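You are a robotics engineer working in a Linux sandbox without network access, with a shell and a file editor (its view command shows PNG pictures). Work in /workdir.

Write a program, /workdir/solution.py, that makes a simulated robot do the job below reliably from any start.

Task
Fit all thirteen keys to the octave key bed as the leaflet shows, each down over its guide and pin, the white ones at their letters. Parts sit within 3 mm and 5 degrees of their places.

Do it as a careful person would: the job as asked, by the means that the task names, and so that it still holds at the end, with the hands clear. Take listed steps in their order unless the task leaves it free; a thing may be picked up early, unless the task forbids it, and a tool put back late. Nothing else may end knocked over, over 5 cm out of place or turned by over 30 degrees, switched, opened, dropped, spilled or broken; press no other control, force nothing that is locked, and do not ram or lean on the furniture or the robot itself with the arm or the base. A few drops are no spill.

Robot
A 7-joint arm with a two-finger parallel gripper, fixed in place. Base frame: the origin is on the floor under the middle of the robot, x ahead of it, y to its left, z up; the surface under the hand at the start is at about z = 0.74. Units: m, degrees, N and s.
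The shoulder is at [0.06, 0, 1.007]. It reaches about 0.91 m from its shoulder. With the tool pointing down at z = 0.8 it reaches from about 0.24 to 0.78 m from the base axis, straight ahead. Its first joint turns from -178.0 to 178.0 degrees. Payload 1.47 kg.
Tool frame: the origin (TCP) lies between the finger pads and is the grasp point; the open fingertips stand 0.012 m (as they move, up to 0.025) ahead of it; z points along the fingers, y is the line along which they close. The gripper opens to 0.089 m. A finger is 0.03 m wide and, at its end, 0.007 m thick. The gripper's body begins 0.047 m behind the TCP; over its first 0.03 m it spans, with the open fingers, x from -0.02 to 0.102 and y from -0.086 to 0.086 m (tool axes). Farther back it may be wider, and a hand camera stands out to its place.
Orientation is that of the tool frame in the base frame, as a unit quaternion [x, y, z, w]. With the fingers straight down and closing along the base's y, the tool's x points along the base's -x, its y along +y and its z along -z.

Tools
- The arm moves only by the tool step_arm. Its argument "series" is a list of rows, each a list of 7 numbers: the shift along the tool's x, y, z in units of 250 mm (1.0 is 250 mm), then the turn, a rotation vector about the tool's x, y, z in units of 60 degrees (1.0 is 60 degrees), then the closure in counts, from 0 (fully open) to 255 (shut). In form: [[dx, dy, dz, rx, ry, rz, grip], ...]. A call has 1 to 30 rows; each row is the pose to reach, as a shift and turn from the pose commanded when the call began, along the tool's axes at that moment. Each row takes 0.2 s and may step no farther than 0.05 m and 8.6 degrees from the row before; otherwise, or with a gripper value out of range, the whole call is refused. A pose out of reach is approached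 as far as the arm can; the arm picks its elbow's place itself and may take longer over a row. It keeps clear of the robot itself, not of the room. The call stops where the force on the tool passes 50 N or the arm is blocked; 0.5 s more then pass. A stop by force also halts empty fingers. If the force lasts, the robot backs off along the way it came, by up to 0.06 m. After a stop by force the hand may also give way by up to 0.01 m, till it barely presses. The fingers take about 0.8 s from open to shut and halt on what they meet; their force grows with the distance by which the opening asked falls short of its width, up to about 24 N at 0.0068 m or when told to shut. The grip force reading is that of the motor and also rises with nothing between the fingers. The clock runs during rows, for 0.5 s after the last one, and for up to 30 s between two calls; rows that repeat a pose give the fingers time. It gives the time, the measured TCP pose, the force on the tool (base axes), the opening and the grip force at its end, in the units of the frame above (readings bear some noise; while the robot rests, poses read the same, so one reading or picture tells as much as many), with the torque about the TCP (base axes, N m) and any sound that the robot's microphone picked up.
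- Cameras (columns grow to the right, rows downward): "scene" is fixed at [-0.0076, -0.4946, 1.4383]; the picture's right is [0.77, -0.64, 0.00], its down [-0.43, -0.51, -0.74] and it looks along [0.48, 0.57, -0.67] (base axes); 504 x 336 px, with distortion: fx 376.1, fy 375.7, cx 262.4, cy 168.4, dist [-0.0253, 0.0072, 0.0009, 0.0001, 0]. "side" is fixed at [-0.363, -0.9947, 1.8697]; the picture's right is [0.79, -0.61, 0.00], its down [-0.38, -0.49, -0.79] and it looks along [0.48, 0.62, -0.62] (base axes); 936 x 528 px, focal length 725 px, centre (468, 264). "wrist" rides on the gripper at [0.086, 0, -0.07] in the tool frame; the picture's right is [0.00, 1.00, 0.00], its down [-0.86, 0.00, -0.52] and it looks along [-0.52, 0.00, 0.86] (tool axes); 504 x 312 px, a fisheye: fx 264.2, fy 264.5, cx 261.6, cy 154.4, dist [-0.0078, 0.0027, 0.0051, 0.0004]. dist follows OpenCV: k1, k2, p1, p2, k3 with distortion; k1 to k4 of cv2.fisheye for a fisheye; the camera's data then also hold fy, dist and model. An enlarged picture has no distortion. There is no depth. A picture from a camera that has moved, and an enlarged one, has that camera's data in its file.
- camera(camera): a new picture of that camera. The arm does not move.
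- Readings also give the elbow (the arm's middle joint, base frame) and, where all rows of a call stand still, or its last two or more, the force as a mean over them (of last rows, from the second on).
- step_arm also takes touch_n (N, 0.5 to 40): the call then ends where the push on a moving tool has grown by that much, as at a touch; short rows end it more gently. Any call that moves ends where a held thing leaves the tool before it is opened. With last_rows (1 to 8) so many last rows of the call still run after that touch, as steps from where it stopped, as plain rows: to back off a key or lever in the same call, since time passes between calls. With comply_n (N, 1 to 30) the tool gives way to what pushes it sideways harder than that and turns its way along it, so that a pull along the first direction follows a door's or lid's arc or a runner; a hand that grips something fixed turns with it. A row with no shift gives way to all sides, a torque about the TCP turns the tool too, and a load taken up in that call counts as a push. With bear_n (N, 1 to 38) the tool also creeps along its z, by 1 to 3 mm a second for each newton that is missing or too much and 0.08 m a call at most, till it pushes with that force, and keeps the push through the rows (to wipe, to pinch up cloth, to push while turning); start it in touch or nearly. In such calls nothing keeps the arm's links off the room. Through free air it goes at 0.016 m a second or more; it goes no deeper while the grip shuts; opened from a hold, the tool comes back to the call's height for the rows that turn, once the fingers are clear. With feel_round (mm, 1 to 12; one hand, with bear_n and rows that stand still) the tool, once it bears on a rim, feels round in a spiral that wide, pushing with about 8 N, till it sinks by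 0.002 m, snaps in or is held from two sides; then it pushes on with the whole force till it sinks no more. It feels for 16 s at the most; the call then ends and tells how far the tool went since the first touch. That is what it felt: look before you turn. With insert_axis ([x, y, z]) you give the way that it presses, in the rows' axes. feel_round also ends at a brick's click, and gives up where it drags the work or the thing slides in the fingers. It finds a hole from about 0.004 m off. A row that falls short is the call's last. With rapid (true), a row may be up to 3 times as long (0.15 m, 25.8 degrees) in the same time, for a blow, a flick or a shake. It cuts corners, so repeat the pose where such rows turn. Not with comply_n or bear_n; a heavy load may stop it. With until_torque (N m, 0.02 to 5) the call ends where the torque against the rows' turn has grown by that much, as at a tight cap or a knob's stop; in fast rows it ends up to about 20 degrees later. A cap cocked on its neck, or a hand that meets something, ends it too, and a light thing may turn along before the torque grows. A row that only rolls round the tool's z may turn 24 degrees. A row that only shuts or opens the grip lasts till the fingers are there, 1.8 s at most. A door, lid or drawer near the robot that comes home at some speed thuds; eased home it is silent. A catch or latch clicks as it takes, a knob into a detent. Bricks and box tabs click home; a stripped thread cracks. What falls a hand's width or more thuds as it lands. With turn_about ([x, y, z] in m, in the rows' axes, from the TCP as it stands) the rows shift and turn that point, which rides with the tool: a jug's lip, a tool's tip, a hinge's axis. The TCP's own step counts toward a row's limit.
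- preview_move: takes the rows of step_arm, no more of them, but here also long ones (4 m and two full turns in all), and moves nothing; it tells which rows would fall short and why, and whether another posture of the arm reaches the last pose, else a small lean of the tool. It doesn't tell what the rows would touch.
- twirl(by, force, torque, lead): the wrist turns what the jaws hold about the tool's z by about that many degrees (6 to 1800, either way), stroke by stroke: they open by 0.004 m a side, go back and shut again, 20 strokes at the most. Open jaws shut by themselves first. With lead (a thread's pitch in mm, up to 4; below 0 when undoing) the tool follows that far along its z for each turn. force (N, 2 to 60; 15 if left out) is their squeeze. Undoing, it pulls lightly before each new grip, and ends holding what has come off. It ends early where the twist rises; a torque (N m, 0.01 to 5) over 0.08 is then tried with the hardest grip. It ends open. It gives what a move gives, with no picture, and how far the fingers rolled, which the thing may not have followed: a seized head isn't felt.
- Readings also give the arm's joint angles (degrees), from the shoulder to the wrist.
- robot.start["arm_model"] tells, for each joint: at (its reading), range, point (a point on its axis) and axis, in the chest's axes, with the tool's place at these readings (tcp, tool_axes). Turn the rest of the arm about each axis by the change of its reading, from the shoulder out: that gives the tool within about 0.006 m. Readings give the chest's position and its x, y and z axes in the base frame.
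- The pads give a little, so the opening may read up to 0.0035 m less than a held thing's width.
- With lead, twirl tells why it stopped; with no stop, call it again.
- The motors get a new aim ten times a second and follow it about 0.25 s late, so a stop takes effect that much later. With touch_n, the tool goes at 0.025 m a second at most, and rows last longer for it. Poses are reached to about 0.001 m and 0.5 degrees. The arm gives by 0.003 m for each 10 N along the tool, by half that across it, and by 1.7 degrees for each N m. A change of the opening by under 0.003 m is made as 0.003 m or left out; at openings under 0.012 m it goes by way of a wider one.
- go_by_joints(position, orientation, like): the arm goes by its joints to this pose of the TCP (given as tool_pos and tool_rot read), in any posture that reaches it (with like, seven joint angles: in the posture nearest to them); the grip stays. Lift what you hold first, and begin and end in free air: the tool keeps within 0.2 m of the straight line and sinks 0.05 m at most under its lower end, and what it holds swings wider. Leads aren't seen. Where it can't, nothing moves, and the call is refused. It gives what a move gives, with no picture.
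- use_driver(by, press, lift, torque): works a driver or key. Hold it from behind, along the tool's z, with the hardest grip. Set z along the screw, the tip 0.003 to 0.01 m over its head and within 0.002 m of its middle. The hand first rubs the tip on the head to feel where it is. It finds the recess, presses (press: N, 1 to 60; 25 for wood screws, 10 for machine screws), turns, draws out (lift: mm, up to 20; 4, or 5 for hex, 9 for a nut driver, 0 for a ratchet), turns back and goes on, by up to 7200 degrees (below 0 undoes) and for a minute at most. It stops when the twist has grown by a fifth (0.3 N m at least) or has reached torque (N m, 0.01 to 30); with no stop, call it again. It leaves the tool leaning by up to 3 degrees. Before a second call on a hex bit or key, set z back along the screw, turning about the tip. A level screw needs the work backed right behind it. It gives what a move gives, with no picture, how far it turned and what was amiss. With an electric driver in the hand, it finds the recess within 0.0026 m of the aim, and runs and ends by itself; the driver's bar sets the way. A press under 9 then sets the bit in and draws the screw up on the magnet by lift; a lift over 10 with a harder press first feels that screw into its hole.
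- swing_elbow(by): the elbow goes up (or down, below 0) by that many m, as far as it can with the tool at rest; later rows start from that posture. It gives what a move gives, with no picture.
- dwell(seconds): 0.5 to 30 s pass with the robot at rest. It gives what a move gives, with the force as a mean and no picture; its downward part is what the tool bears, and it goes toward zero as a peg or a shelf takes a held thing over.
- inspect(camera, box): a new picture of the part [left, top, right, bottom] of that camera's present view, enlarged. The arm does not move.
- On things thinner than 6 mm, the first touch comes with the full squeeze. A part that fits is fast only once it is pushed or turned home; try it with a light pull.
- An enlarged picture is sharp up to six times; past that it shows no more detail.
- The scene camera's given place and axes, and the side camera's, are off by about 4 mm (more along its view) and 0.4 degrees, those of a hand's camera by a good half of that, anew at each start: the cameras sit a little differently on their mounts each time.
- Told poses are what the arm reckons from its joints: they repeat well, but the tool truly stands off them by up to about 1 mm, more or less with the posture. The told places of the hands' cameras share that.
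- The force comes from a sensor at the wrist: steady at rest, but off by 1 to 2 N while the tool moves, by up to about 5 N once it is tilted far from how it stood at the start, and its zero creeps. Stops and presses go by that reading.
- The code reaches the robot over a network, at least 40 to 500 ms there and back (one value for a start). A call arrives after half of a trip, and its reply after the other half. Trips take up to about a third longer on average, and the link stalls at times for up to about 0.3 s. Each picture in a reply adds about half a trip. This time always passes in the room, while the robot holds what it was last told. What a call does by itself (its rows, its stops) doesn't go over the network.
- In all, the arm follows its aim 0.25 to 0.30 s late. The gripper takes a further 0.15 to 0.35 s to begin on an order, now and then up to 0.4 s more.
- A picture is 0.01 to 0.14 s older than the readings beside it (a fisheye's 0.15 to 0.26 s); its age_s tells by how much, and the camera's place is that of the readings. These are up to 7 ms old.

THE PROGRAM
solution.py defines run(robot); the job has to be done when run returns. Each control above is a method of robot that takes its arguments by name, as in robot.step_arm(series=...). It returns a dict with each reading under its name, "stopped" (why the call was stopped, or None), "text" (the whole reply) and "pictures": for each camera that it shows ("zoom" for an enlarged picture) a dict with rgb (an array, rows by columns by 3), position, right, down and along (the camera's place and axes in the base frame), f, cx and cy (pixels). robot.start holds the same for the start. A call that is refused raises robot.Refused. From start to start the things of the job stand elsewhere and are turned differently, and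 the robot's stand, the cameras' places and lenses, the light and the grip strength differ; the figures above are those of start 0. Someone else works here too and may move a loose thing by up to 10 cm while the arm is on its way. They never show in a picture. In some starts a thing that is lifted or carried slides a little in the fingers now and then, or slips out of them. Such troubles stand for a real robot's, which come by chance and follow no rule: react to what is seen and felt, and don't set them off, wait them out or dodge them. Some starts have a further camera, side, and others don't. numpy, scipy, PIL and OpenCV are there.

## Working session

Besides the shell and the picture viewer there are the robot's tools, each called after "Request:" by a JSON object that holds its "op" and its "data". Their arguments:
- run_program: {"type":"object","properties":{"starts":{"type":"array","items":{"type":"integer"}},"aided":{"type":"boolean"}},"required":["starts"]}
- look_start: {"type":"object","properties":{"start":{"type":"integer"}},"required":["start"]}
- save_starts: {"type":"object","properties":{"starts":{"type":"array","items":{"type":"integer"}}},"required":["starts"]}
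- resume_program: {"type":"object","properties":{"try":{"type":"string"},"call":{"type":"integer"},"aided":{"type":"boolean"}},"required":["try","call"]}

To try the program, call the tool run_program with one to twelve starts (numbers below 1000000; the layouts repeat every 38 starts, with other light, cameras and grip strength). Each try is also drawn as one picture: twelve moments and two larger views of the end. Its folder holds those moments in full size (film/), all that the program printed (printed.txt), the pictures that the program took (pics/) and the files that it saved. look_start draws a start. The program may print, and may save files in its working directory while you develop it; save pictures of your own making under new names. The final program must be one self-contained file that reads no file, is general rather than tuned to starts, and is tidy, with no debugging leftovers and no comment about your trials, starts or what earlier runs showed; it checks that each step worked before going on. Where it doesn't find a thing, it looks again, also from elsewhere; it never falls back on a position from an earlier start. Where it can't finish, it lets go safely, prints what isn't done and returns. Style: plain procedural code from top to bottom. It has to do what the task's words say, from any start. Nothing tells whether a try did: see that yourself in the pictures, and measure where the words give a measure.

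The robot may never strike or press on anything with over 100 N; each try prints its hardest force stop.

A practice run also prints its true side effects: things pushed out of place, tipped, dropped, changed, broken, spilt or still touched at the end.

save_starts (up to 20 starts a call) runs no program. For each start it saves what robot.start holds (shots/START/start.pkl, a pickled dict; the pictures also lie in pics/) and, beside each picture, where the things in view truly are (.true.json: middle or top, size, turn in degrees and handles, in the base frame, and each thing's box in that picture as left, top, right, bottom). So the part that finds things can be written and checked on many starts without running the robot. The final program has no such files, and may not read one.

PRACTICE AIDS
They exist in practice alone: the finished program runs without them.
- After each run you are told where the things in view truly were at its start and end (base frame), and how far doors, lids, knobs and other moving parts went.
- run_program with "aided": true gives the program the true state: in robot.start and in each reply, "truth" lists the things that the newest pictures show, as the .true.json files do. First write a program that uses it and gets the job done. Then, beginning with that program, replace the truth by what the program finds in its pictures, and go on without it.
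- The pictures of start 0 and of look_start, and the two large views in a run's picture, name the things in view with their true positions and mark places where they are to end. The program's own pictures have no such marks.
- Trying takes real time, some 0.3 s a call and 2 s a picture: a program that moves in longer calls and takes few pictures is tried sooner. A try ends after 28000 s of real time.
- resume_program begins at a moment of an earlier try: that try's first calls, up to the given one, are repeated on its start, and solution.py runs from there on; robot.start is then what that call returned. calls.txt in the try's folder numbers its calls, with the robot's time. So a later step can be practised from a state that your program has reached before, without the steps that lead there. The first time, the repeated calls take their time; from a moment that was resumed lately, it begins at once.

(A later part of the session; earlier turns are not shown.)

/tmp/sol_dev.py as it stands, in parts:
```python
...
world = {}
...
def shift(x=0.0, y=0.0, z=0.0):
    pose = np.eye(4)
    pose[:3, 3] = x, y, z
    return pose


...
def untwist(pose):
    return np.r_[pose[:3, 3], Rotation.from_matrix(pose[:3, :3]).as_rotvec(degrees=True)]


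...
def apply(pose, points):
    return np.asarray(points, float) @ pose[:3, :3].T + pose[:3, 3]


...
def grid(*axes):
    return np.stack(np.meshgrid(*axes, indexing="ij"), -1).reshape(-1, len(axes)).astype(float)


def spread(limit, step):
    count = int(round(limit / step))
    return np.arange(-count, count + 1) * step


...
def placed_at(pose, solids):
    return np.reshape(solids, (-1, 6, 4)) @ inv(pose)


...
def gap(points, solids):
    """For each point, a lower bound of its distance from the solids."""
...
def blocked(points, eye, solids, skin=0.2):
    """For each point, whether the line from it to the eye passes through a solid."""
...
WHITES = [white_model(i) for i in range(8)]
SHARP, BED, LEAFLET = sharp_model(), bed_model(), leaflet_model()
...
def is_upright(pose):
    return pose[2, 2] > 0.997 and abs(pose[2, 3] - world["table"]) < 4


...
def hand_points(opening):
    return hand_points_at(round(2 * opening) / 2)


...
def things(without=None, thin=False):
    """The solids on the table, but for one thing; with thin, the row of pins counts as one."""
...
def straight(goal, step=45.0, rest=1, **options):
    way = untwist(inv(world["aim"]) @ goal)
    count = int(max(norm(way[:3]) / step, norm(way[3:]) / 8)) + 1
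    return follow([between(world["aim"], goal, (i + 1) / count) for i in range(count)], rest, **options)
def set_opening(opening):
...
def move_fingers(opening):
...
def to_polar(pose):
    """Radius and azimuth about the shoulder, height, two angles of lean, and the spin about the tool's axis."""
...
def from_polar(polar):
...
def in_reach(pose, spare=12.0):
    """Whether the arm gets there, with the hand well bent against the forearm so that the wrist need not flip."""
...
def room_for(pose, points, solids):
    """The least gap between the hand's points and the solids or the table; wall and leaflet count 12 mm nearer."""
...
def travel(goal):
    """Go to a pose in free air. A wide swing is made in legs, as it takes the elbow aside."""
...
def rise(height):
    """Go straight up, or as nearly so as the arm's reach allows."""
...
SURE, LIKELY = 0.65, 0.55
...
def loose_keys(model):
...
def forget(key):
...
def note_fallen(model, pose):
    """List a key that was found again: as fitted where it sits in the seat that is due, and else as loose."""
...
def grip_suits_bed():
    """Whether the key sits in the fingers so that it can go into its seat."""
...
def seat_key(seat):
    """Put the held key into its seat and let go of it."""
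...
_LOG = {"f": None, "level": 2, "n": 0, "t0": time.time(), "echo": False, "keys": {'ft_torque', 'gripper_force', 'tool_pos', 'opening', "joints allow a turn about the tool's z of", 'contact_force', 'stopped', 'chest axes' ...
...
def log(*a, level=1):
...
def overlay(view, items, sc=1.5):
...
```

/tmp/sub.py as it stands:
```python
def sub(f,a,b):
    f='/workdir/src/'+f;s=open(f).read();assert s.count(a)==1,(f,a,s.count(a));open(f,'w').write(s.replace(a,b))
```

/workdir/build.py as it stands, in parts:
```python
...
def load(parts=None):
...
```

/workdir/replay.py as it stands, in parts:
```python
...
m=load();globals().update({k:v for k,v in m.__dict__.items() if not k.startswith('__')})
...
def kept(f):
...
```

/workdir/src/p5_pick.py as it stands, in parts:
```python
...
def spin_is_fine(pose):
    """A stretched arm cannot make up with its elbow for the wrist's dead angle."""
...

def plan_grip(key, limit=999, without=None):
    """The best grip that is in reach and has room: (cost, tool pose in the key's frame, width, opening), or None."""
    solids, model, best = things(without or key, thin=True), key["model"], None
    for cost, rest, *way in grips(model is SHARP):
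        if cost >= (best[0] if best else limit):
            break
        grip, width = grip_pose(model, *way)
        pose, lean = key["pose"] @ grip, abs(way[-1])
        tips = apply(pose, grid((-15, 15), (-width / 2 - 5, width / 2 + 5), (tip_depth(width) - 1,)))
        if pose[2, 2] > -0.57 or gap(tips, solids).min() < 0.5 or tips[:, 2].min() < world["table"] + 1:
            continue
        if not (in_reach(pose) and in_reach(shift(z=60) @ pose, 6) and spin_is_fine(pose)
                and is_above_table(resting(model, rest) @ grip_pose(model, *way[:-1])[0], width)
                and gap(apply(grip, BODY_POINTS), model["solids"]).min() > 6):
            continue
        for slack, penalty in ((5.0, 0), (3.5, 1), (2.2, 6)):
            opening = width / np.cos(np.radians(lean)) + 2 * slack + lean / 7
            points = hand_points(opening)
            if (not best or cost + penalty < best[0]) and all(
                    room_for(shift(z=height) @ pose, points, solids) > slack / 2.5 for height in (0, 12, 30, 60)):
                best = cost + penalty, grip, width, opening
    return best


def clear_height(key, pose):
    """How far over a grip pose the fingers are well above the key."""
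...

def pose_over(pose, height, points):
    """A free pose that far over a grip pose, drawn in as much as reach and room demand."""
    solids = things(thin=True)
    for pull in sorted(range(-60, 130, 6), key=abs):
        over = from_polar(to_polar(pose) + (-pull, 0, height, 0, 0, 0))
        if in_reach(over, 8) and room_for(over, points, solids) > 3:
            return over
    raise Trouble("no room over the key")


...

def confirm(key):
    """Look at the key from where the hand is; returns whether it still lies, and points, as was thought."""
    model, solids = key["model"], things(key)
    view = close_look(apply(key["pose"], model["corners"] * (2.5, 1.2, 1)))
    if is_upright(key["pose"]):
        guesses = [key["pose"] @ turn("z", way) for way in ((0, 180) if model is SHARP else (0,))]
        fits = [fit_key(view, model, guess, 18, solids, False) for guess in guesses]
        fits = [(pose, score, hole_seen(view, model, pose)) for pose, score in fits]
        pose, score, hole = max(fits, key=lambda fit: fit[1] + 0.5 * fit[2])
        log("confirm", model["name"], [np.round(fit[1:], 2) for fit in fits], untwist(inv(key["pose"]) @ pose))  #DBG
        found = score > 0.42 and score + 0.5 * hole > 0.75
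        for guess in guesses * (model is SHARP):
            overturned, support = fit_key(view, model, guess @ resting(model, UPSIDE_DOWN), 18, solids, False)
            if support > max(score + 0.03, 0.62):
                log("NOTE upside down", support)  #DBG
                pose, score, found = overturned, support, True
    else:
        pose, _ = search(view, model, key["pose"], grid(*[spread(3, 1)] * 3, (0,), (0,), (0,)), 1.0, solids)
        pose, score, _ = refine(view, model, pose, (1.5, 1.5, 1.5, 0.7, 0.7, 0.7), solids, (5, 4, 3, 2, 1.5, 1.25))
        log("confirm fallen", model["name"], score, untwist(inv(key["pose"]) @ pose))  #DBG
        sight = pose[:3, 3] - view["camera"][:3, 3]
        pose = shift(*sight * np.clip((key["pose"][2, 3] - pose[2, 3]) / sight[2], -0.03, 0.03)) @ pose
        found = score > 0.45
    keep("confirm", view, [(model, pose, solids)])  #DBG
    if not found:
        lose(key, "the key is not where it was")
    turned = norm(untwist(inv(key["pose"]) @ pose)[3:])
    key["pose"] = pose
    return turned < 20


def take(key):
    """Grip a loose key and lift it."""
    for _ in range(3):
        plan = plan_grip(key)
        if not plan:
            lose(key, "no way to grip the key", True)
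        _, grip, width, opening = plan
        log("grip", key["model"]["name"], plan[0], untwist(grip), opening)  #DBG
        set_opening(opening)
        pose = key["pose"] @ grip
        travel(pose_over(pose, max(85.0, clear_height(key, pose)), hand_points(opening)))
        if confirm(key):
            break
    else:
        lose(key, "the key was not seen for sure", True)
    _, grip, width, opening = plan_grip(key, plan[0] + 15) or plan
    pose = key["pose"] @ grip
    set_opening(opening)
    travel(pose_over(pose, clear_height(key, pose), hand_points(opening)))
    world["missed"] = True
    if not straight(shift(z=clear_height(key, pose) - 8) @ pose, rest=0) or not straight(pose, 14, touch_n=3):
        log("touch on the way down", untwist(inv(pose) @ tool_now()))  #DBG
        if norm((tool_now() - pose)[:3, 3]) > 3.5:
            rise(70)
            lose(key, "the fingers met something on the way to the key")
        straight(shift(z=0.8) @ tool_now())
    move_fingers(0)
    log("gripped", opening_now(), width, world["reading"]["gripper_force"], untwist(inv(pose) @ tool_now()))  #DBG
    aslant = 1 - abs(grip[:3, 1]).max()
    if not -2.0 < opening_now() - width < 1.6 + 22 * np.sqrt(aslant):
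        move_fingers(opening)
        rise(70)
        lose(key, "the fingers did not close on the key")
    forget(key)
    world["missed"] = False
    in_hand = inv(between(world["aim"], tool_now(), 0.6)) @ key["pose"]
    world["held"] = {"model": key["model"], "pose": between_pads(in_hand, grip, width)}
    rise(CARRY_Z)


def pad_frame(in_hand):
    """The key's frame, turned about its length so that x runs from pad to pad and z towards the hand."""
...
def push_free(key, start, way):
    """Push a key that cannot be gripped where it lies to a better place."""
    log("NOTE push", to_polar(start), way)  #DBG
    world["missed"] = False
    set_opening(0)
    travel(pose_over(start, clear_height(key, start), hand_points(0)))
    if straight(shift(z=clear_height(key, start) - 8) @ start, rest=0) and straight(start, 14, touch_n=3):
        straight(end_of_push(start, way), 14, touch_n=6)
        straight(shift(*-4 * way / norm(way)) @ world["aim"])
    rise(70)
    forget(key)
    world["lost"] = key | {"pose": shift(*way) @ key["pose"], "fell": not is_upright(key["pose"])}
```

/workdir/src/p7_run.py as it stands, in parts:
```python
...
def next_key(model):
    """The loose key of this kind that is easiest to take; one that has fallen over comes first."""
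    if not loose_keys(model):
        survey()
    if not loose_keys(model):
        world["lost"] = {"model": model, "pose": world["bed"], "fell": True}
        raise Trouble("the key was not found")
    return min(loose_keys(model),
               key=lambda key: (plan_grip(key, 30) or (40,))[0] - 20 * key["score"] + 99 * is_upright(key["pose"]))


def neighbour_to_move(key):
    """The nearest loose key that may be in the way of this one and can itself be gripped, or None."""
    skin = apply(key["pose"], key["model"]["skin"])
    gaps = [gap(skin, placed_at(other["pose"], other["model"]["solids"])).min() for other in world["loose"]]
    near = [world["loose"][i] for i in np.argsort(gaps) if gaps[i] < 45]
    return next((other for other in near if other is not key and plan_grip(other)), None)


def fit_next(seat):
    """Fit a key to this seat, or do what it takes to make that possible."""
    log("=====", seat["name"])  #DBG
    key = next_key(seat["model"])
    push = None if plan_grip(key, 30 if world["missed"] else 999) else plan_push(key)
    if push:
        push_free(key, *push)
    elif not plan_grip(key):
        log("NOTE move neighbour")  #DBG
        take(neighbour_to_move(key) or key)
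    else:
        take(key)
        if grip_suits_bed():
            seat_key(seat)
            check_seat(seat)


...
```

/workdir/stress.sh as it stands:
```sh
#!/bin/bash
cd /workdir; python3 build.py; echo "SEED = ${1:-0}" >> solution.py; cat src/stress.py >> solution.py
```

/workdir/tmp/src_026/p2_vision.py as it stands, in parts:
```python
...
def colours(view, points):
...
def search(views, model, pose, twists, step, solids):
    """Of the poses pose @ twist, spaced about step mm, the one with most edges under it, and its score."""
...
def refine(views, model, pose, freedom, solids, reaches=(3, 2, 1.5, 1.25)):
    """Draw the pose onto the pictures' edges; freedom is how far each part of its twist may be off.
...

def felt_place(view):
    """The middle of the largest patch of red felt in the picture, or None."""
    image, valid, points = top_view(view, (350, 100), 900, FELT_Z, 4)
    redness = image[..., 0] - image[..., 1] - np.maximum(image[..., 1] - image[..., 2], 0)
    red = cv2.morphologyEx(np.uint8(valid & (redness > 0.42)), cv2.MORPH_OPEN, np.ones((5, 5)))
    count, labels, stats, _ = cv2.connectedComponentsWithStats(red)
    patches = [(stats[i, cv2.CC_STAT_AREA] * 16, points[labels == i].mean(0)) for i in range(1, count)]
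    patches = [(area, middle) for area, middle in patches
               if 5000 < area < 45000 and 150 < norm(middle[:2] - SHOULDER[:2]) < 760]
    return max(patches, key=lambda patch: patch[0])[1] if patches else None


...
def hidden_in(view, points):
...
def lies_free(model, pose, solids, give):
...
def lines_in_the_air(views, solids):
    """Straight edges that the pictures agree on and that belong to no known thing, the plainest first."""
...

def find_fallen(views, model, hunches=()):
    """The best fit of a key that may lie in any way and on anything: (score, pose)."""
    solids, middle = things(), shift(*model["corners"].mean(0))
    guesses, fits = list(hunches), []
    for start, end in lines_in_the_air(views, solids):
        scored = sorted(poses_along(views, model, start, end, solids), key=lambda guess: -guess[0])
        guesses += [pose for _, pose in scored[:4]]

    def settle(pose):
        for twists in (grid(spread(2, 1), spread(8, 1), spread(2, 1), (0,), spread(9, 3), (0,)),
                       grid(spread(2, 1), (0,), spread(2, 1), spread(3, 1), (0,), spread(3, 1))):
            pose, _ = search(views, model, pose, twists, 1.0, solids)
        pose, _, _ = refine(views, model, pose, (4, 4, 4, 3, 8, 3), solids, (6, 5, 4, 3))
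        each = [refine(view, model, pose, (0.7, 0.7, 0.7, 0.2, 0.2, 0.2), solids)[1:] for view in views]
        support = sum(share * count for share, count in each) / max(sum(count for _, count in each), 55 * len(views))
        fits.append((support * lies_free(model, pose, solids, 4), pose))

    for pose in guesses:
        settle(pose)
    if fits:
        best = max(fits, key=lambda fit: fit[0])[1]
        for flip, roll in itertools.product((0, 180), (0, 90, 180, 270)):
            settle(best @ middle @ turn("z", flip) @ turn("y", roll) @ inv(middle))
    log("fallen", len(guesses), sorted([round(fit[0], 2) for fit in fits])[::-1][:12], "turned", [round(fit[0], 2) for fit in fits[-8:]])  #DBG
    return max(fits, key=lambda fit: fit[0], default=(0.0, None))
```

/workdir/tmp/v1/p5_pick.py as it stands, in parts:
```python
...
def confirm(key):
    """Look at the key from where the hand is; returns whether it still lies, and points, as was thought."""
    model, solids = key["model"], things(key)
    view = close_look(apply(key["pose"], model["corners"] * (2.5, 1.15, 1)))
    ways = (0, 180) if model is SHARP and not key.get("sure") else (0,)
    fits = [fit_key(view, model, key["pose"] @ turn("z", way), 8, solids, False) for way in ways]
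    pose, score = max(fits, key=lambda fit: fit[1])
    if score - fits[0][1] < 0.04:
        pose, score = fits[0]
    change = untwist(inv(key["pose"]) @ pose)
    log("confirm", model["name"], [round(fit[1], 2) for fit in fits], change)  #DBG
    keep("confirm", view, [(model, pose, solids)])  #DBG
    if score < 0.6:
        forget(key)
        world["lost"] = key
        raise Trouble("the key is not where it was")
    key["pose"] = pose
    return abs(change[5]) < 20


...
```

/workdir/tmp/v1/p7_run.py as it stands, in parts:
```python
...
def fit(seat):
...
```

View /tmp/m.png

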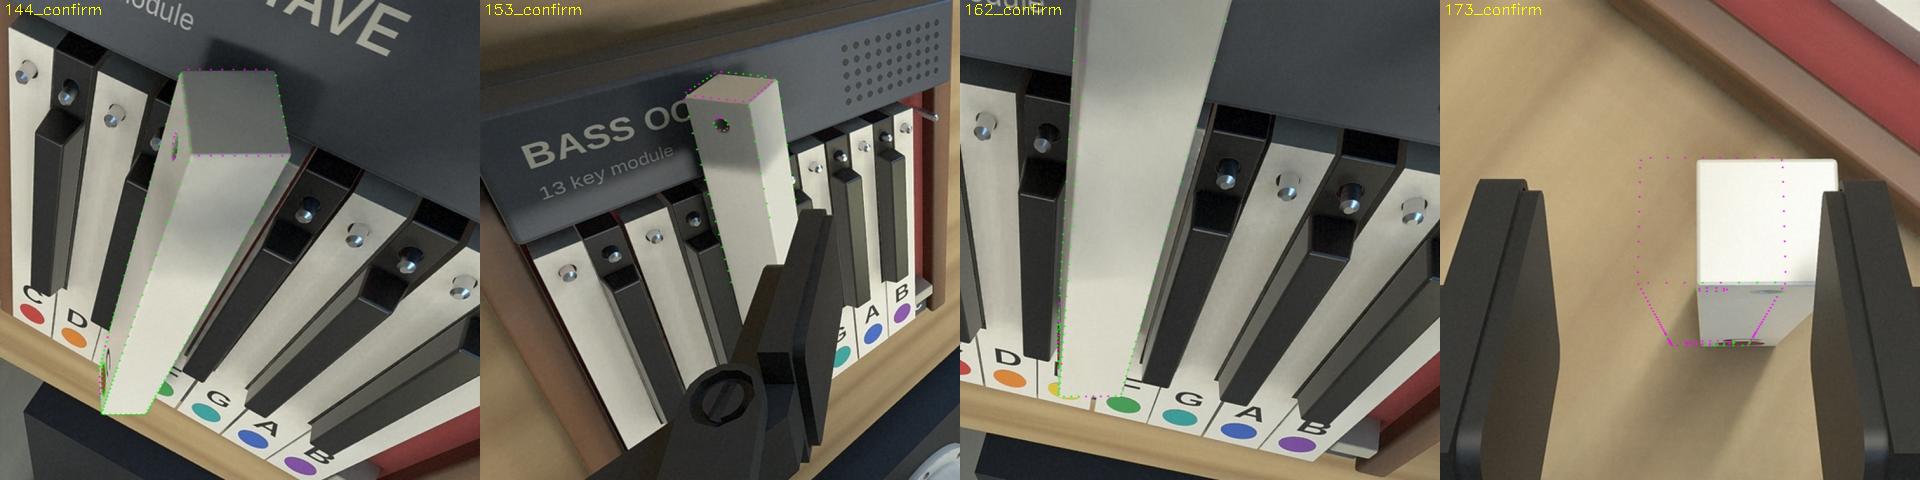

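```bash
cd /workdir && grep -B6 -A8 "kept dbg/172_laying" runs/029_start19/log.txt | grep -E "in hand|SLID|follow" | sed 's/  */ /g' | cut -c1-150; python3 - <<'E'
exec(open('/tmp/sub.py').read())
sub('p5_pick.py','''def plan_grip(key, limit=999, without=None):''','''def drawn_back(key, grip, height):
    """The tool's pose for a grip, drawn back along the gripped faces until it is that much higher."""
    across = (key["pose"] @ pad_frame(inv(grip)))[:3, 0]
    way = (0, 0, 1) - across[2] * across
    return shift(*height * way / max(way[2], 0.3)) @ key["pose"] @ grip


def plan_grip(key, limit=999, without=None):''')
sub('p5_pick.py','in_reach(shift(z=60) @ pose, 6) and spin_is_fine(pose)','in_reach(drawn_back(key, grip, 60), 6) and spin_is_fine(pose)')
sub('p5_pick.py','room_for(shift(z=height) @ pose, points, solids) > slack / 2.5 for height in (0, 12, 30, 60)):','room_for(drawn_back(key, grip, up), points, solids) > slack / 2.5 for up in (0, 12, 30, 60)):')
sub('p5_pick.py','''def pose_over(pose, height, points):
    """A free pose that far over a grip pose, drawn in as much as reach and room demand."""''','''def go_near(pose, opening):
    """Go to a pose over a key, or as much nearer or farther as reach and room demand."""''')
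sub('p5_pick.py','''        over = from_polar(to_polar(pose) + (-pull, 0, height, 0, 0, 0))
        if in_reach(over, 8) and room_for(over, points, solids) > 3:
            return over
''','''        over = from_polar(to_polar(pose) - (pull, 0, 0, 0, 0, 0))
        if in_reach(over, 8) and room_for(over, hand_points(opening), solids) > 3:
            set_opening(opening)
            return travel(over)
''')
sub('p5_pick.py','''        set_opening(opening)
        pose = key["pose"] @ grip
        travel(pose_over(pose, max(85.0, clear_height(key, pose)), hand_points(opening)))
''','''        go_near(drawn_back(key, grip, max(85.0, clear_height(key, key["pose"] @ grip))), opening)
''')
sub('p5_pick.py','''    set_opening(opening)
    travel(pose_over(pose, clear_height(key, pose), hand_points(opening)))
    world["missed"] = True
    if not straight(shift(z=clear_height(key, pose) - 8) @ pose, rest=0) or not straight(pose, 14, touch_n=3):
''','''    over = drawn_back(key, grip, clear_height(key, pose) - 8)
    go_near(shift(z=8) @ over, opening)
    world["missed"] = True
    if not straight(over, rest=0) or not straight(pose, 14, touch_n=3):
''')
sub('p5_pick.py','''> 3.5:
            rise(70)
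''','''> 3.5:
            straight(over, 25)
''')
sub('p5_pick.py','''        move_fingers(opening)
        rise(70)
''','''        move_fingers(opening)
        straight(over, 25)
''')
sub('p5_pick.py','''    set_opening(0)
    travel(pose_over(start, clear_height(key, start), hand_points(0)))
''','''    go_near(shift(z=clear_height(key, start)) @ start, 0)
''')
sub('p5_pick.py','''        pose, _ = search(view, model, key["pose"], grid(*[spread(3, 1)] * 3, (0,), (0,), (0,)), 1.0, solids)
        pose, score, _ = refine(view, model, pose, (1.5, 1.5, 1.5, 0.7, 0.7, 0.7), solids, (5, 4, 3, 2, 1.5, 1.25))
''','''        fits = [fit_fallen(view, model, key["pose"], solids)]
        if fits[0][1] < SURE:
            fits += [fit_fallen(view, model, shift(*aside) @ key["pose"], solids) for aside in grid(*[spread(15, 5)] * 2)]
        pose, score = max(fits, key=lambda fit: fit[1] - 0.01 * norm((fit[0] - key["pose"])[:3, 3]))
''')
sub('p5_pick.py','''def confirm(key):''','''def fit_fallen(view, model, pose, solids):
    """Fit a key that is not upright, near that pose: (pose, score)."""
    pose, _ = search(view, model, pose, grid(*[spread(3, 1)] * 3, (0,), (0,), (0,)), 1.0, solids)
    return refine(view, model, pose, (1.5, 1.5, 1.5, 0.7, 0.7, 0.7), solids, (5, 4, 3, 2, 1.5, 1.25))[:2]


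def confirm(key):''')
sub('p5_pick.py','''    turned = norm(untwist(inv(key["pose"]) @ pose)[3:])
    key["pose"] = pose
    return turned < 20
''','''    change = untwist(inv(key["pose"]) @ pose)
    key["pose"] = pose
    return norm(change[3:]) < 20 and (is_upright(pose) or norm(change[:3]) < 6)
''')
sub('p2_vision.py','''def find_fallen(views''','''def may_be_white(view, points, solids):
    """Whether the picture is neither as dark as a sharp nor as red as the felt at most of these points."""
    points = points[~hidden_in(view, points) & ~blocked(points, view["camera"][:3, 3], solids)]
    if len(points) < 4:
        return True
    colour = np.log(colours(view, points) + 15)
    return np.mean((redness(colour) < 0.35) & (colour[:, 1] > np.median(view["log"][..., 1]) - 0.7)) > 0.5


def find_fallen(views''')
sub('p2_vision.py','''    redness = image[..., 0] - image[..., 1] - np.maximum(image[..., 1] - image[..., 2], 0)
    red = cv2.morphologyEx(np.uint8(valid & (redness > 0.42))''','''    red = cv2.morphologyEx(np.uint8(valid & (redness(image) > 0.42))''')
sub('p2_vision.py','''def felt_place(view):''','''def redness(colour):
    return colour[..., 0] - colour[..., 1] - np.maximum(colour[..., 1] - colour[..., 2], 0)


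def felt_place(view):''')
sub('p2_vision.py','''        fits.append((support * lies_free(model, pose, solids, 4), pose))''','''        white = sum(may_be_white(view, apply(pose, model["core"]), solids) for view in views) > 0.6 * len(views)
        fits.append((support * lies_free(model, pose, solids, 4) * (white or model is SHARP), pose))''')
s=open('/workdir/src/p7_run.py').read()
a=s.index('def neighbour_to_move');b=s.index('def fit_next')
s=s[:a]+'''def neighbour_to_move(key):
    """The nearest key that may be in the way of this one and can itself be gripped, or None; loose ones go first."""
    skin = apply(key["pose"], key["model"]["skin"])

    def distance(other):
        return gap(skin, placed_at(other["pose"], other["model"]["solids"])).min()

    for other in sorted(world["loose"], key=distance):
        if other is not key and distance(other) < 45 and plan_grip(other):
            return other
    for seat in world["fitted"][::-1]:
        other = {"model": seat["model"], "pose": world["bed"] @ seat["pose"], "score": 1.0, "round": world["round"]}
        if distance(other) < 18 and plan_grip(other, 30, seat):
            world["fitted"] = [fitted for fitted in world["fitted"] if fitted is not seat]
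            world["loose"].append(other)
            return other
    return None


'''+s[b:]
open('/workdir/src/p7_run.py','w').write(s)
E
grep -n pose_over src/p*.py
cat > /tmp/ff4.py <<'E'
import time
from replay import *
m._LOG['echo']=True;m._LOG['level']=3
def test(run,ns,model):
    vs=[kept(glob.glob(f'runs/{run}/dbg/{n:03d}_*.pkl')[0])[0] for n in ns]
    t=time.time();sc,p=find_fallen(vs,model);print(run,ns,round(sc,2),untwist(p), apply(p,model['corners'].mean(0)),round(time.time()-t,1))
    return vs,p
vs,p=test('029_start19',[174,175,176,177],WHITES[7])
cv2.imwrite('/tmp/m.png',np.hstack([cv2.resize(m.overlay(v,[(WHITES[7],p,things())]),(450,450)) for v in vs]))
m._LOG['level']=1
vs,p=test('029_start19',[339,340,341,342],WHITES[7])
v,items=kept('runs/029_start19/dbg/173_confirm.pkl');m.close_look=lambda *a:v;m.keep=lambda *a:0
t=time.time();key=world['loose'][0];print(confirm(key),apply(key['pose'],WHITES[7]['corners'].mean(0)),time.time()-t)
E
OMP_NUM_THREADS=1 python3 - < /tmp/ff4.py
```

```text
[1486.1|809] follow 29 {} miss [0.12 0.14 0.52 0.2 0.18 0.16] q [27.0, 36.5, -31.2, 88.1, -11.7, 100.6, 142.8] F [0.1, 1.8, -0.9] [-0.17, 0.05, 0.18] 
[1486.1|810] in hand high C 0.51 75 [ 0.55 0.71 -0.02 0.02 0. 0.13] free 0.82 [-0.17 0.08 0.77 1.12 0.07 -0.14]
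[1486.1|810] SLID 0.89 [ 0.54 1.51 -4.8 6.73 -0.07 0.11]
[1488.1|811] follow 1 {} miss [-0.15 1.05 -0.78 0.18 0.03 0.15] q [27.0, 32.2, -31.0, 93.6, -9.8, 93.1, 143.9] F [-0.1, 1.6, -0.8] [-0.17, 0.03, 0.16]
[1492.0|812] follow 10 {'touch_n': 3} miss [ 6.68 0.42 -7.27 0.16 0.17 0.11] q [25.7, 38.6, -29.4, 96.6, -7.3, 84.5, 145.4] F [-0.4, 1.7, 0.8] [-0.15,
[1493.7|813] follow 3 {} miss [-0.08 0.44 -0.08 0.16 0.17 0.11] q [25.7, 38.6, -29.4, 96.6, -7.3, 84.5, 145.4] F [0.1, 1.6, -0.4] [-0.17, 0.05, 0.14] 
[1495.5|814] follow 6 {} miss [ 0.37 0.08 -0.03 0.18 0.03 0.15] q [27.6, 30.0, -32.1, 90.8, -10.8, 97.8, 142.5] F [-0.1, 1.4, -0.5] [-0.15, 0.02, 0.13
line 2.62 [547.54 -16.92 770.53] [555.42  64.96 770.53]
line 2.04 [491.2  -69.69 889.11] [473.87 -81.35 889.14]
line 1.74 [457.48  50.41 784.48] [509.19  44.96 785.59]
line 1.72 [542.39 -41.59 751.53] [411.07 -31.67 751.53]
line 1.60 [458.58  76.12 786.15] [532.4   70.82 784.76]
line 1.59 [473.54 -82.12 889.85] [483.58 -97.22 889.23]
line 1.51 [485.01 -97.74 889.24] [501.83 -86.36 889.26]
line 1.29 [381.56  69.06 770.53] [375.68  -2.65 770.53]
fallen 26 [0.55, 0.53, 0.51, 0.5, 0.45, 0.44, 0.32, 0.31, 0.29, 0.29, 0.28, 0.27] turned [0.0, 0.0, 0.0, 0.53, 0.0, 0.0, 0.0, 0.0]
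029_start19 [174, 175, 176, 177] 0.55 [383.6   94.19 778.11 136.06  -5.29 112.56] [393.19  93.37 776.28] 9.3
fallen 32 [0.52, 0.52, 0.5, 0.49, 0.49, 0.46, 0.44, 0.44, 0.44, 0.44, 0.43, 0.43] turned [0.52, 0.37, 0.49, 0.34, 0.52, 0.4, 0.46, 0.33]
029_start19 [339, 340, 341, 342] 0.52 [465.15  -8.96 778.14  63.48  58.02 -78.65] [464.3  -18.5  780.21] 9.0
confirm fallen high C 0.89 [12.27 -2.96  0.37 -0.4   0.23 -0.19]
False [487.36 -84.03 814.6 ] 0.5498902797698975
```

View /tmp/m.png

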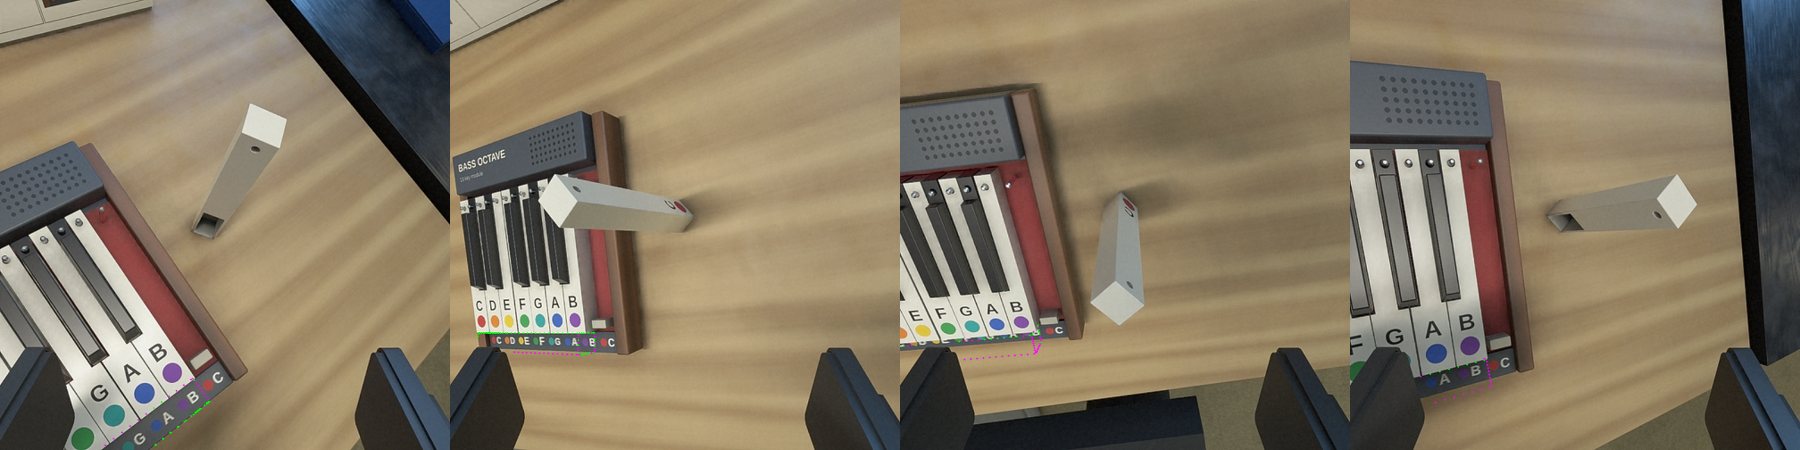

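```bash
cd /workdir && python3 - <<'E'
exec(open('/tmp/sub.py').read())
sub('p2_vision.py','''    for start, end in lines_in_the_air(views, solids):
        scored''','''    lines = lines_in_the_air(views, solids)
    tops = [start for start, end in lines if min(start[2], end[2]) > world["table"] + 2 * model["half_length"] - 8]
    for start, end in lines + [(np.r_[top[:2], world["table"]], top) for top in tops[:2]]:
        scored''')
E
OMP_NUM_THREADS=1 python3 - < /tmp/ff4.py | grep -v "^line"
cat > /tmp/ff5.py <<'E'
from replay import *
m._LOG['level']=0
# colour check on all earlier accepted fits of white keys
n=0
for f in sorted(glob.glob('runs/02[1-9]_start*/dbg/*fallen.pkl')):
    if '029_start19' in f: continue
    v,items=kept(f)
    if not items or items[0][0] is SHARP: continue
    model,p,s=items[0];n+=1
    if not may_be_white(v,apply(p,model['core']),s): print(f, round(refine(v,model,p,(0.7,0.7,0.7,.2,.2,.2),s)[1],2))
print(n)
f='runs/029_start31/dbg/144_fallen.pkl'
v,items=kept(f);world['ground']=pickle.load(open(f,'rb'))[2]['ground'];world['headroom']=0;world['round']=1
note_fallen(SHARP,items[0][1]);key=world['loose'][-1]
print(plan_grip(key));o=neighbour_to_move(key);print(o and o['pose'][:3,3]);forget(o);p=plan_grip(key);print(p and p[0])
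E
OMP_NUM_THREADS=1 python3 - < /tmp/ff5.py
```

```text
fallen 34 [0.9, 0.9, 0.9, 0.82, 0.81, 0.76, 0.76, 0.76, 0.76, 0.55, 0.52, 0.52] turned [0.9, 0.52, 0.82, 0.5, 0.76, 0.42, 0.76, 0.51]
029_start19 [174, 175, 176, 177] 0.9 [482.5  -76.06 814.25  86.97  26.6   26.64] [487.98 -84.18 814.28] 11.5
fallen 40 [0.86, 0.86, 0.86, 0.86, 0.83, 0.83, 0.82, 0.78, 0.78, 0.77, 0.76, 0.76] turned [0.86, 0.42, 0.82, 0.43, 0.76, 0.41, 0.78, 0.39]
029_start19 [339, 340, 341, 342] 0.86 [482.14 -75.62 814.57  87.09  26.74  26.8 ] [487.64 -83.73 814.57] 12.4
confirm fallen high C 0.89 [12.27 -2.96  0.37 -0.4   0.23 -0.19]
False [487.36 -84.03 814.6 ] 0.749640703201294
runs/021_start9/dbg/106_fallen.pkl 0.47
272
None
[366.37 482.26 759.45]
120.0
```

```bash
cd /workdir && python3 - <<'E'
exec(open('/tmp/sub.py').read())
sub('p7_run.py','''easiest to take; one that has fallen over comes first."""''','''easiest to take; any key that has fallen over comes first."""''')
sub('p7_run.py','''    return min(loose_keys(model),
               key=lambda key: (plan_grip(key, 30) or (40,))[0] - 20 * key["score"] + 99 * is_upright(key["pose"]))
''','''    keys = [key for key in world["loose"] if not is_upright(key["pose"])] or loose_keys(model)
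    return min(keys, key=lambda key: (plan_grip(key, 30) or (40,))[0] - 20 * key["score"])
''')
sub('p7_run.py','''        if grip_suits_bed():
            seat_key(seat)''','''        if key["model"] is seat["model"] and grip_suits_bed():
            seat_key(seat)''')
E
./stress.sh 0
```

```text
2159 lines
```

Request:
{"op": "run_program", "data": {"starts": [19,31,2,4,8,12,16,37], "aided": true}}

```text
start 19: the program ran to its end; ended at 1365 s after 755 calls; force stops 0; side effects: none; picture: runs/030_start19/film.png
truly, at the start (base frame, m): octave key bed middle [0.49, 0.078, 0.762], turned -95.0 degrees; low c note key middle [0.415, -0.078, 0.75], turned -99.0 degrees; d note key middle [0.354, 0.252, 0.75], turned -82.0 degrees; e note key middle [0.661, -0.07, 0.75], turned 1.0 degrees; f note key middle [0.384, -0.188, 0.75], turned 81.0 degrees; g note key middle [0.549, 0.235, 0.75], turned -91.0 degrees; a note key middle [0.604, -0.178, 0.75], turned -88.0 degrees; b note key middle [0.341, 0.41, 0.75], turned -46.0 degrees; high c note key middle [0.502, 0.415, 0.75], turned 135.0 degrees; sharp key middle [0.569, 0.279, 0.755], turned 82.0 degrees; sharp key middle [0.366, 0.304, 0.755], turned -82.0 degrees; sharp key middle [0.577, -0.118, 0.755], turned -91.0 degrees; sharp key middle [0.703, -0.258, 0.755], turned 81.0 degrees; sharp key middle [0.456, -0.139, 0.755], turned -85.0 degrees
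truly, at the end (base frame, m): octave key bed middle [0.49, 0.078, 0.762], turned -95.0 degrees; low c note key middle [0.483, 0.162, 0.77], turned -95.0 degrees; d note key middle [0.481, 0.139, 0.77], turned -95.0 degrees; e note key middle [0.479, 0.115, 0.77], turned -95.0 degrees; f note key middle [0.477, 0.091, 0.77], turned -95.0 degrees; g note key middle [0.476, 0.068, 0.77], turned -95.0 degrees; a note key middle [0.474, 0.045, 0.77], turned -95.0 degrees; b note key middle [0.472, 0.021, 0.77], turned -95.0 degrees; high c note key middle [0.47, -0.003, 0.77], turned -95.0 degrees; sharp key middle [0.501, 0.081, 0.775], turned -95.0 degrees; sharp key middle [0.5, 0.054, 0.775], turned -95.0 degrees; sharp key middle [0.507, 0.15, 0.775], turned -95.0 degrees; sharp key middle [0.497, 0.027, 0.775], turned -95.0 degrees; sharp key middle [0.505, 0.122, 0.775], turned -95.0 degrees; key module leaflet middle [0.824, 0.004, 0.873], turned -98.0 degrees
truly, parts that move: notebook cover turns from 0 (shut) to 178 (open) degrees: -0 at the start, -0 to -0 on the way, -0 at the end

start 31: the program ran to its end; ended at 1125 s after 640 calls; force stops 0; side effects: none; picture: runs/030_start31/film.png
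truly, at the start (base frame, m): octave key bed middle [0.388, 0.441, 0.762], turned -47.0 degrees; low c note key middle [0.435, 0.249, 0.75], turned -33.0 degrees; d note key middle [0.198, 0.479, 0.75], turned 143.0 degrees; e note key middle [0.555, 0.379, 0.75], turned -55.0 degrees; f note key middle [0.524, 0.149, 0.75], turned -72.0 degrees; g note key middle [0.325, 0.613, 0.75], turned -49.0 degrees; a note key middle [0.648, 0.317, 0.75], turned -48.0 degrees; b note key middle [0.108, 0.608, 0.75], turned -66.0 degrees; high c note key middle [0.358, 0.792, 0.75], turned 156.0 degrees; sharp key middle [0.272, 0.677, 0.755], turned -27.0 degrees; sharp key middle [0.134, 0.529, 0.755], turned -63.0 degrees; sharp key middle [0.584, 0.337, 0.755], turned -42.0 degrees; sharp key middle [0.701, 0.284, 0.755], turned -19.0 degrees; sharp key middle [0.479, 0.213, 0.755], turned -55.0 degrees
truly, at the end (base frame, m): octave key bed middle [0.388, 0.441, 0.762], turned -47.0 degrees; low c note key middle [0.322, 0.493, 0.77], turned -48.0 degrees; d note key middle [0.338, 0.475, 0.77], turned -47.0 degrees; e note key middle [0.354, 0.458, 0.77], turned -47.0 degrees; f note key middle [0.37, 0.441, 0.77], turned -47.0 degrees; g note key middle [0.386, 0.423, 0.77], turned -48.0 degrees; a note key middle [0.402, 0.406, 0.77], turned -47.0 degrees; b note key middle [0.418, 0.389, 0.77], turned -47.0 degrees; high c note key middle [0.435, 0.371, 0.77], turned -47.0 degrees; sharp key middle [0.412, 0.432, 0.775], turned -47.0 degrees; sharp key middle [0.394, 0.452, 0.775], turned -47.0 degrees; sharp key middle [0.366, 0.482, 0.775], turned -47.0 degrees; sharp key middle [0.347, 0.503, 0.775], turned -48.0 degrees; sharp key middle [0.431, 0.412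, 0.775], turned -47.0 degrees; key module leaflet middle [0.68, 0.619, 0.873], turned -41.0 degrees
truly, parts that move: notebook cover turns from 0 (shut) to 178 (open) degrees: -0 at the start, -0 to -0 on the way, -0 at the end

start 2: the program ran to its end; ended at 981 s after 571 calls; force stops 0; side effects: none; picture: runs/030_start2/film.png
truly, at the start (base frame, m): octave key bed middle [0.43, 0.409, 0.762], turned 139.0 degrees; low c note key middle [0.343, 0.215, 0.75], turned 13.0 degrees; d note key middle [0.22, 0.328, 0.75], turned -124.0 degrees; e note key middle [0.556, 0.301, 0.75], turned -49.0 degrees; f note key middle [0.539, 0.13, 0.75], turned -42.0 degrees; g note key middle [0.279, 0.476, 0.75], turned -38.0 degrees; a note key middle [0.664, 0.262, 0.75], turned -52.0 degrees; b note key middle [0.121, 0.5, 0.75], turned 140.0 degrees; high c note key middle [0.235, 0.689, 0.75], turned -25.0 degrees; sharp key middle [0.323, 0.632, 0.755], turned -41.0 degrees; sharp key middle [0.145, 0.447, 0.755], turned -39.0 degrees; sharp key middle [0.629, 0.312, 0.755], turned -51.0 degrees; sharp key middle [0.616, 0.106, 0.755], turned -20.0 degrees; sharp key middle [0.432, 0.112, 0.755], turned -26.0 degrees
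truly, at the end (base frame, m): octave key bed middle [0.43, 0.409, 0.762], turned 139.0 degrees; low c note key middle [0.501, 0.365, 0.77], turned 139.0 degrees; d note key middle [0.484, 0.38, 0.77], turned 139.0 degrees; e note key middle [0.466, 0.395, 0.77], turned 139.0 degrees; f note key middle [0.448, 0.411, 0.77], turned 138.0 degrees; g note key middle [0.43, 0.427, 0.77], turned 138.0 degrees; a note key middle [0.413, 0.443, 0.77], turned 139.0 degrees; b note key middle [0.395, 0.458, 0.77], turned 139.0 degrees; high c note key middle [0.377, 0.474, 0.77], turned 139.0 degrees; sharp key middle [0.426, 0.398, 0.775], turned 139.0 degrees; sharp key middle [0.405, 0.416, 0.775], turned 139.0 degrees; sharp key middle [0.384, 0.434, 0.775], turned 139.0 degrees; sharp key middle [0.477, 0.352, 0.775], turned 139.0 degrees; sharp key middle [0.457, 0.371, 0.775], turned 139.0 degrees; key module leaflet middle [0.595, 0.625, 0.873], turned -39.0 degrees
truly, parts that move: notebook cover turns from 0 (shut) to 178 (open) degrees: -0 at the start, -0 to -0 on the way, -0 at the end

start 4: the program ran to its end; ended at 1024 s after 523 calls; force stops 0; side effects: none; picture: runs/030_start4/film.png
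truly, at the start (base frame, m): octave key bed middle [0.415, 0.412, 0.762], turned -51.0 degrees; low c note key middle [0.351, 0.134, 0.75], turned -136.0 degrees; d note key middle [0.237, 0.289, 0.75], turned 58.0 degrees; e note key middle [0.541, 0.292, 0.75], turned -61.0 degrees; f note key middle [0.549, 0.107, 0.75], turned -14.0 degrees; g note key middle [0.288, 0.504, 0.75], turned -44.0 degrees; a note key middle [0.65, 0.269, 0.75], turned -45.0 degrees; b note key middle [0.083, 0.486, 0.75], turned -42.0 degrees; high c note key middle [0.23, 0.657, 0.75], turned -12.0 degrees; sharp key middle [0.276, 0.546, 0.755], turned -42.0 degrees; sharp key middle [0.146, 0.416, 0.755], turned -71.0 degrees; sharp key middle [0.593, 0.264, 0.755], turned -46.0 degrees; sharp key middle [0.669, 0.216, 0.755], turned -29.0 degrees; sharp key middle [0.427, 0.189, 0.755], turned -46.0 degrees
truly, at the end (base frame, m): octave key bed middle [0.415, 0.412, 0.762], turned -51.0 degrees; low c note key middle [0.352, 0.467, 0.77], turned -51.0 degrees; d note key middle [0.367, 0.449, 0.77], turned -51.0 degrees; e note key middle [0.382, 0.431, 0.77], turned -50.0 degrees; f note key middle [0.397, 0.412, 0.77], turned -51.0 degrees; g note key middle [0.412, 0.394, 0.77], turned -51.0 degrees; a note key middle [0.427, 0.376, 0.77], turned -51.0 degrees; b note key middle [0.442, 0.358, 0.77], turned -51.0 degrees; high c note key middle [0.456, 0.339, 0.77], turned -51.0 degrees; sharp key middle [0.455, 0.38, 0.775], turned -51.0 degrees; sharp key middle [0.395, 0.454, 0.775], turned -50.0 degrees; sharp key middle [0.438, 0.401, 0.775], turned -51.0 degrees; sharp key middle [0.377, 0.476, 0.775], turned -51.0 degrees; sharp key middle [0.421, 0.422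, 0.775], turned -51.0 degrees; key module leaflet middle [0.553, 0.67, 0.873], turned -34.0 degrees
truly, parts that move: notebook cover turns from 0 (shut) to 178 (open) degrees: -0 at the start, -0 to -0 on the way, -0 at the end

start 8: the program ran to its end; ended at 937 s after 474 calls; force stops 0; side effects: none; picture: runs/030_start8/film.png
truly, at the start (base frame, m): octave key bed middle [0.355, 0.482, 0.762], turned 130.0 degrees; low c note key middle [0.288, 0.28, 0.75], turned 72.0 degrees; d note key middle [0.096, 0.464, 0.75], turned -47.0 degrees; e note key middle [0.456, 0.352, 0.75], turned -44.0 degrees; f note key middle [0.48, 0.118, 0.75], turned 157.0 degrees; g note key middle [0.253, 0.632, 0.75], turned -44.0 degrees; a note key middle [0.606, 0.333, 0.75], turned -41.0 degrees; b note key middle [0.032, 0.61, 0.75], turned 111.0 degrees; high c note key middle [0.181, 0.728, 0.75], turned -48.0 degrees; sharp key middle [0.18, 0.638, 0.755], turned -32.0 degrees; sharp key middle [0.053, 0.484, 0.755], turned -42.0 degrees; sharp key middle [0.511, 0.326, 0.755], turned -71.0 degrees; sharp key middle [0.628, 0.25, 0.755], turned -69.0 degrees; sharp key middle [0.38, 0.209, 0.755], turned -27.0 degrees
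truly, at the end (base frame, m): octave key bed middle [0.355, 0.482, 0.762], turned 130.0 degrees; low c note key middle [0.419, 0.428, 0.77], turned 130.0 degrees; d note key middle [0.404, 0.446, 0.77], turned 130.0 degrees; e note key middle [0.388, 0.464, 0.77], turned 130.0 degrees; f note key middle [0.373, 0.481, 0.77], turned 130.0 degrees; g note key middle [0.358, 0.5, 0.77], turned 130.0 degrees; a note key middle [0.343, 0.518, 0.77], turned 130.0 degrees; b note key middle [0.328, 0.536, 0.77], turned 131.0 degrees; high c note key middle [0.313, 0.553, 0.77], turned 130.0 degrees; sharp key middle [0.331, 0.493, 0.775], turned 130.0 degrees; sharp key middle [0.349, 0.472, 0.775], turned 130.0 degrees; sharp key middle [0.376, 0.441, 0.775], turned 130.0 degrees; sharp key middle [0.394, 0.419, 0.775], turned 130.0 degrees; sharp key middle [0.314, 0.513, 0.775], turned 130.0 degrees; key module leaflet middle [0.588, 0.637, 0.873], turned -47.0 degrees
truly, parts that move: notebook cover turns from 0 (shut) to 178 (open) degrees: -0 at the start, -0 to -0 on the way, -0 at the end

start 12: the program ran to its end; ended at 1042 s after 587 calls; force stops 0; side effects: none; picture: runs/030_start12/film.png
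truly, at the start (base frame, m): octave key bed middle [0.352, 0.456, 0.762], turned 132.0 degrees; low c note key middle [0.358, 0.231, 0.75], turned 129.0 degrees; d note key middle [0.129, 0.481, 0.75], turned -62.0 degrees; e note key middle [0.522, 0.405, 0.75], turned -47.0 degrees; f note key middle [0.433, 0.166, 0.75], turned 132.0 degrees; g note key middle [0.273, 0.609, 0.75], turned 132.0 degrees; a note key middle [0.605, 0.338, 0.75], turned -43.0 degrees; b note key middle [0.02, 0.597, 0.75], turned 150.0 degrees; high c note key middle [0.181, 0.749, 0.75], turned 68.0 degrees; sharp key middle [0.252, 0.661, 0.755], turned -48.0 degrees; sharp key middle [0.056, 0.497, 0.755], turned -36.0 degrees; sharp key middle [0.619, 0.408, 0.755], turned 134.0 degrees; sharp key middle [0.691, 0.32, 0.755], turned 108.0 degrees; sharp key middle [0.295, 0.254, 0.755], turned -29.0 degrees
truly, at the end (base frame, m): octave key bed middle [0.352, 0.456, 0.762], turned 132.0 degrees; low c note key middle [0.418, 0.405, 0.77], turned 132.0 degrees; d note key middle [0.402, 0.422, 0.77], turned 133.0 degrees; e note key middle [0.386, 0.439, 0.77], turned 133.0 degrees; f note key middle [0.37, 0.457, 0.77], turned 132.0 degrees; g note key middle [0.354, 0.474, 0.77], turned 132.0 degrees; a note key middle [0.339, 0.492, 0.77], turned 133.0 degrees; b note key middle [0.323, 0.509, 0.77], turned 132.0 degrees; high c note key middle [0.307, 0.526, 0.77], turned 132.0 degrees; sharp key middle [0.375, 0.416, 0.775], turned 132.0 degrees; sharp key middle [0.347, 0.446, 0.775], turned 132.0 degrees; sharp key middle [0.328, 0.467, 0.775], turned 132.0 degrees; sharp key middle [0.31, 0.486, 0.775], turned 132.0 degrees; sharp key middle [0.394, 0.395, 0.775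], turned 132.0 degrees; key module leaflet middle [0.547, 0.687, 0.873], turned -42.0 degrees
truly, parts that move: notebook cover turns from 0 (shut) to 178 (open) degrees: -0 at the start, -0 to -0 on the way, -0 at the end

start 16: the program ran to its end; ended at 1069 s after 654 calls; force stops 0; side effects: none; picture: runs/030_start16/film.png
truly, at the start (base frame, m): octave key bed middle [0.493, 0.034, 0.762], turned -1.0 degrees; low c note key middle [0.25, -0.003, 0.75], turned 167.0 degrees; d note key middle [0.337, 0.189, 0.75], turned -80.0 degrees; e note key middle [0.537, -0.118, 0.75], turned -90.0 degrees; f note key middle [0.319, -0.272, 0.75], turned -117.0 degrees; g note key middle [0.51, 0.214, 0.75], turned -88.0 degrees; a note key middle [0.516, -0.233, 0.75], turned -87.0 degrees; b note key middle [0.319, 0.333, 0.75], turned 119.0 degrees; high c note key middle [0.486, 0.311, 0.75], turned -83.0 degrees; sharp key middle [0.542, 0.261, 0.755], turned -85.0 degrees; sharp key middle [0.296, 0.244, 0.755], turned -82.0 degrees; sharp key middle [0.483, -0.182, 0.755], turned -97.0 degrees; sharp key middle [0.558, -0.317, 0.755], turned -160.0 degrees; sharp key middle [0.286, -0.14, 0.755], turned 132.0 degrees; key module leaflet middle [0.763, 0.024, 0.873], turned -101.0 degrees
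truly, at the end (base frame, m): octave key bed middle [0.493, 0.034, 0.762], turned -1.0 degrees; low c note key middle [0.41, 0.023, 0.77], turned -1.0 degrees; d note key middle [0.434, 0.022, 0.77], turned -1.0 degrees; e note key middle [0.457, 0.021, 0.77], turned -1.0 degrees; f note key middle [0.481, 0.021, 0.77], turned -1.0 degrees; g note key middle [0.505, 0.02, 0.77], turned -1.0 degrees; a note key middle [0.528, 0.02, 0.77], turned -2.0 degrees; b note key middle [0.552, 0.019, 0.77], turned -1.0 degrees; high c note key middle [0.575, 0.018, 0.77], turned -1.0 degrees; sharp key middle [0.449, 0.046, 0.775], turned -1.0 degrees; sharp key middle [0.517, 0.045, 0.775], turned -2.0 degrees; sharp key middle [0.49, 0.045, 0.775], turned -2.0 degrees; sharp key middle [0.544, 0.044, 0.775], turned -1.0 degrees; sharp key middle [0.421, 0.047, 0.775], turned -1.0 degrees; key module leaflet middle [0.763, 0.024, 0.873], turned -101.0 degrees
truly, parts that move: notebook cover turns from 0 (shut) to 178 (open) degrees: -0 at the start, -0 to -0 on the way, -0 at the end

start 37: the program ran to its end; ended at 816 s after 524 calls; force stops 0; side effects: none; picture: runs/030_start37/film.png
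truly, at the start (base frame, m): octave key bed middle [0.435, 0.157, 0.762], turned 1.0 degrees; low c note key middle [0.303, -0.024, 0.75], turned -84.0 degrees; d note key middle [0.337, 0.307, 0.75], turned -85.0 degrees; e note key middle [0.513, -0.023, 0.75], turned -98.0 degrees; f note key middle [0.377, -0.202, 0.75], turned -100.0 degrees; g note key middle [0.515, 0.305, 0.75], turned -89.0 degrees; a note key middle [0.56, -0.148, 0.75], turned 82.0 degrees; b note key middle [0.275, 0.449, 0.75], turned 33.0 degrees; high c note key middle [0.632, 0.42, 0.75], turned -66.0 degrees; sharp key middle [0.544, 0.351, 0.755], turned 88.0 degrees; sharp key middle [0.407, 0.382, 0.755], turned -98.0 degrees; sharp key middle [0.502, -0.089, 0.755], turned -76.0 degrees; sharp key middle [0.65, -0.197, 0.755], turned 92.0 degrees; sharp key middle [0.369, -0.104, 0.755], turned -59.0 degrees; key module leaflet middle [0.764, 0.054, 0.873], turned -92.0 degrees
truly, at the end (base frame, m): octave key bed middle [0.435, 0.157, 0.762], turned 1.0 degrees; low c note key middle [0.352, 0.141, 0.77], turned 1.0 degrees; d note key middle [0.376, 0.141, 0.77], turned 2.0 degrees; e note key middle [0.4, 0.142, 0.77], turned 1.0 degrees; f note key middle [0.423, 0.143, 0.77], turned 1.0 degrees; g note key middle [0.446, 0.143, 0.77], turned 1.0 degrees; a note key middle [0.47, 0.144, 0.77], turned 1.0 degrees; b note key middle [0.494, 0.144, 0.77], turned 1.0 degrees; high c note key middle [0.518, 0.145, 0.77], turned 2.0 degrees; sharp key middle [0.431, 0.168, 0.775], turned 1.0 degrees; sharp key middle [0.389, 0.167, 0.775], turned 1.0 degrees; sharp key middle [0.458, 0.168, 0.775], turned 1.0 degrees; sharp key middle [0.361, 0.166, 0.775], turned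 1.0 degrees; sharp key middle [0.485, 0.169, 0.775], turned 2.0 degrees; key module leaflet middle [0.764, 0.054, 0.873], turned -92.0 degrees
truly, parts that move: notebook cover turns from 0 (shut) to 178 (open) degrees: -0 at the start, -0 to -0 on the way, -0 at the end
```

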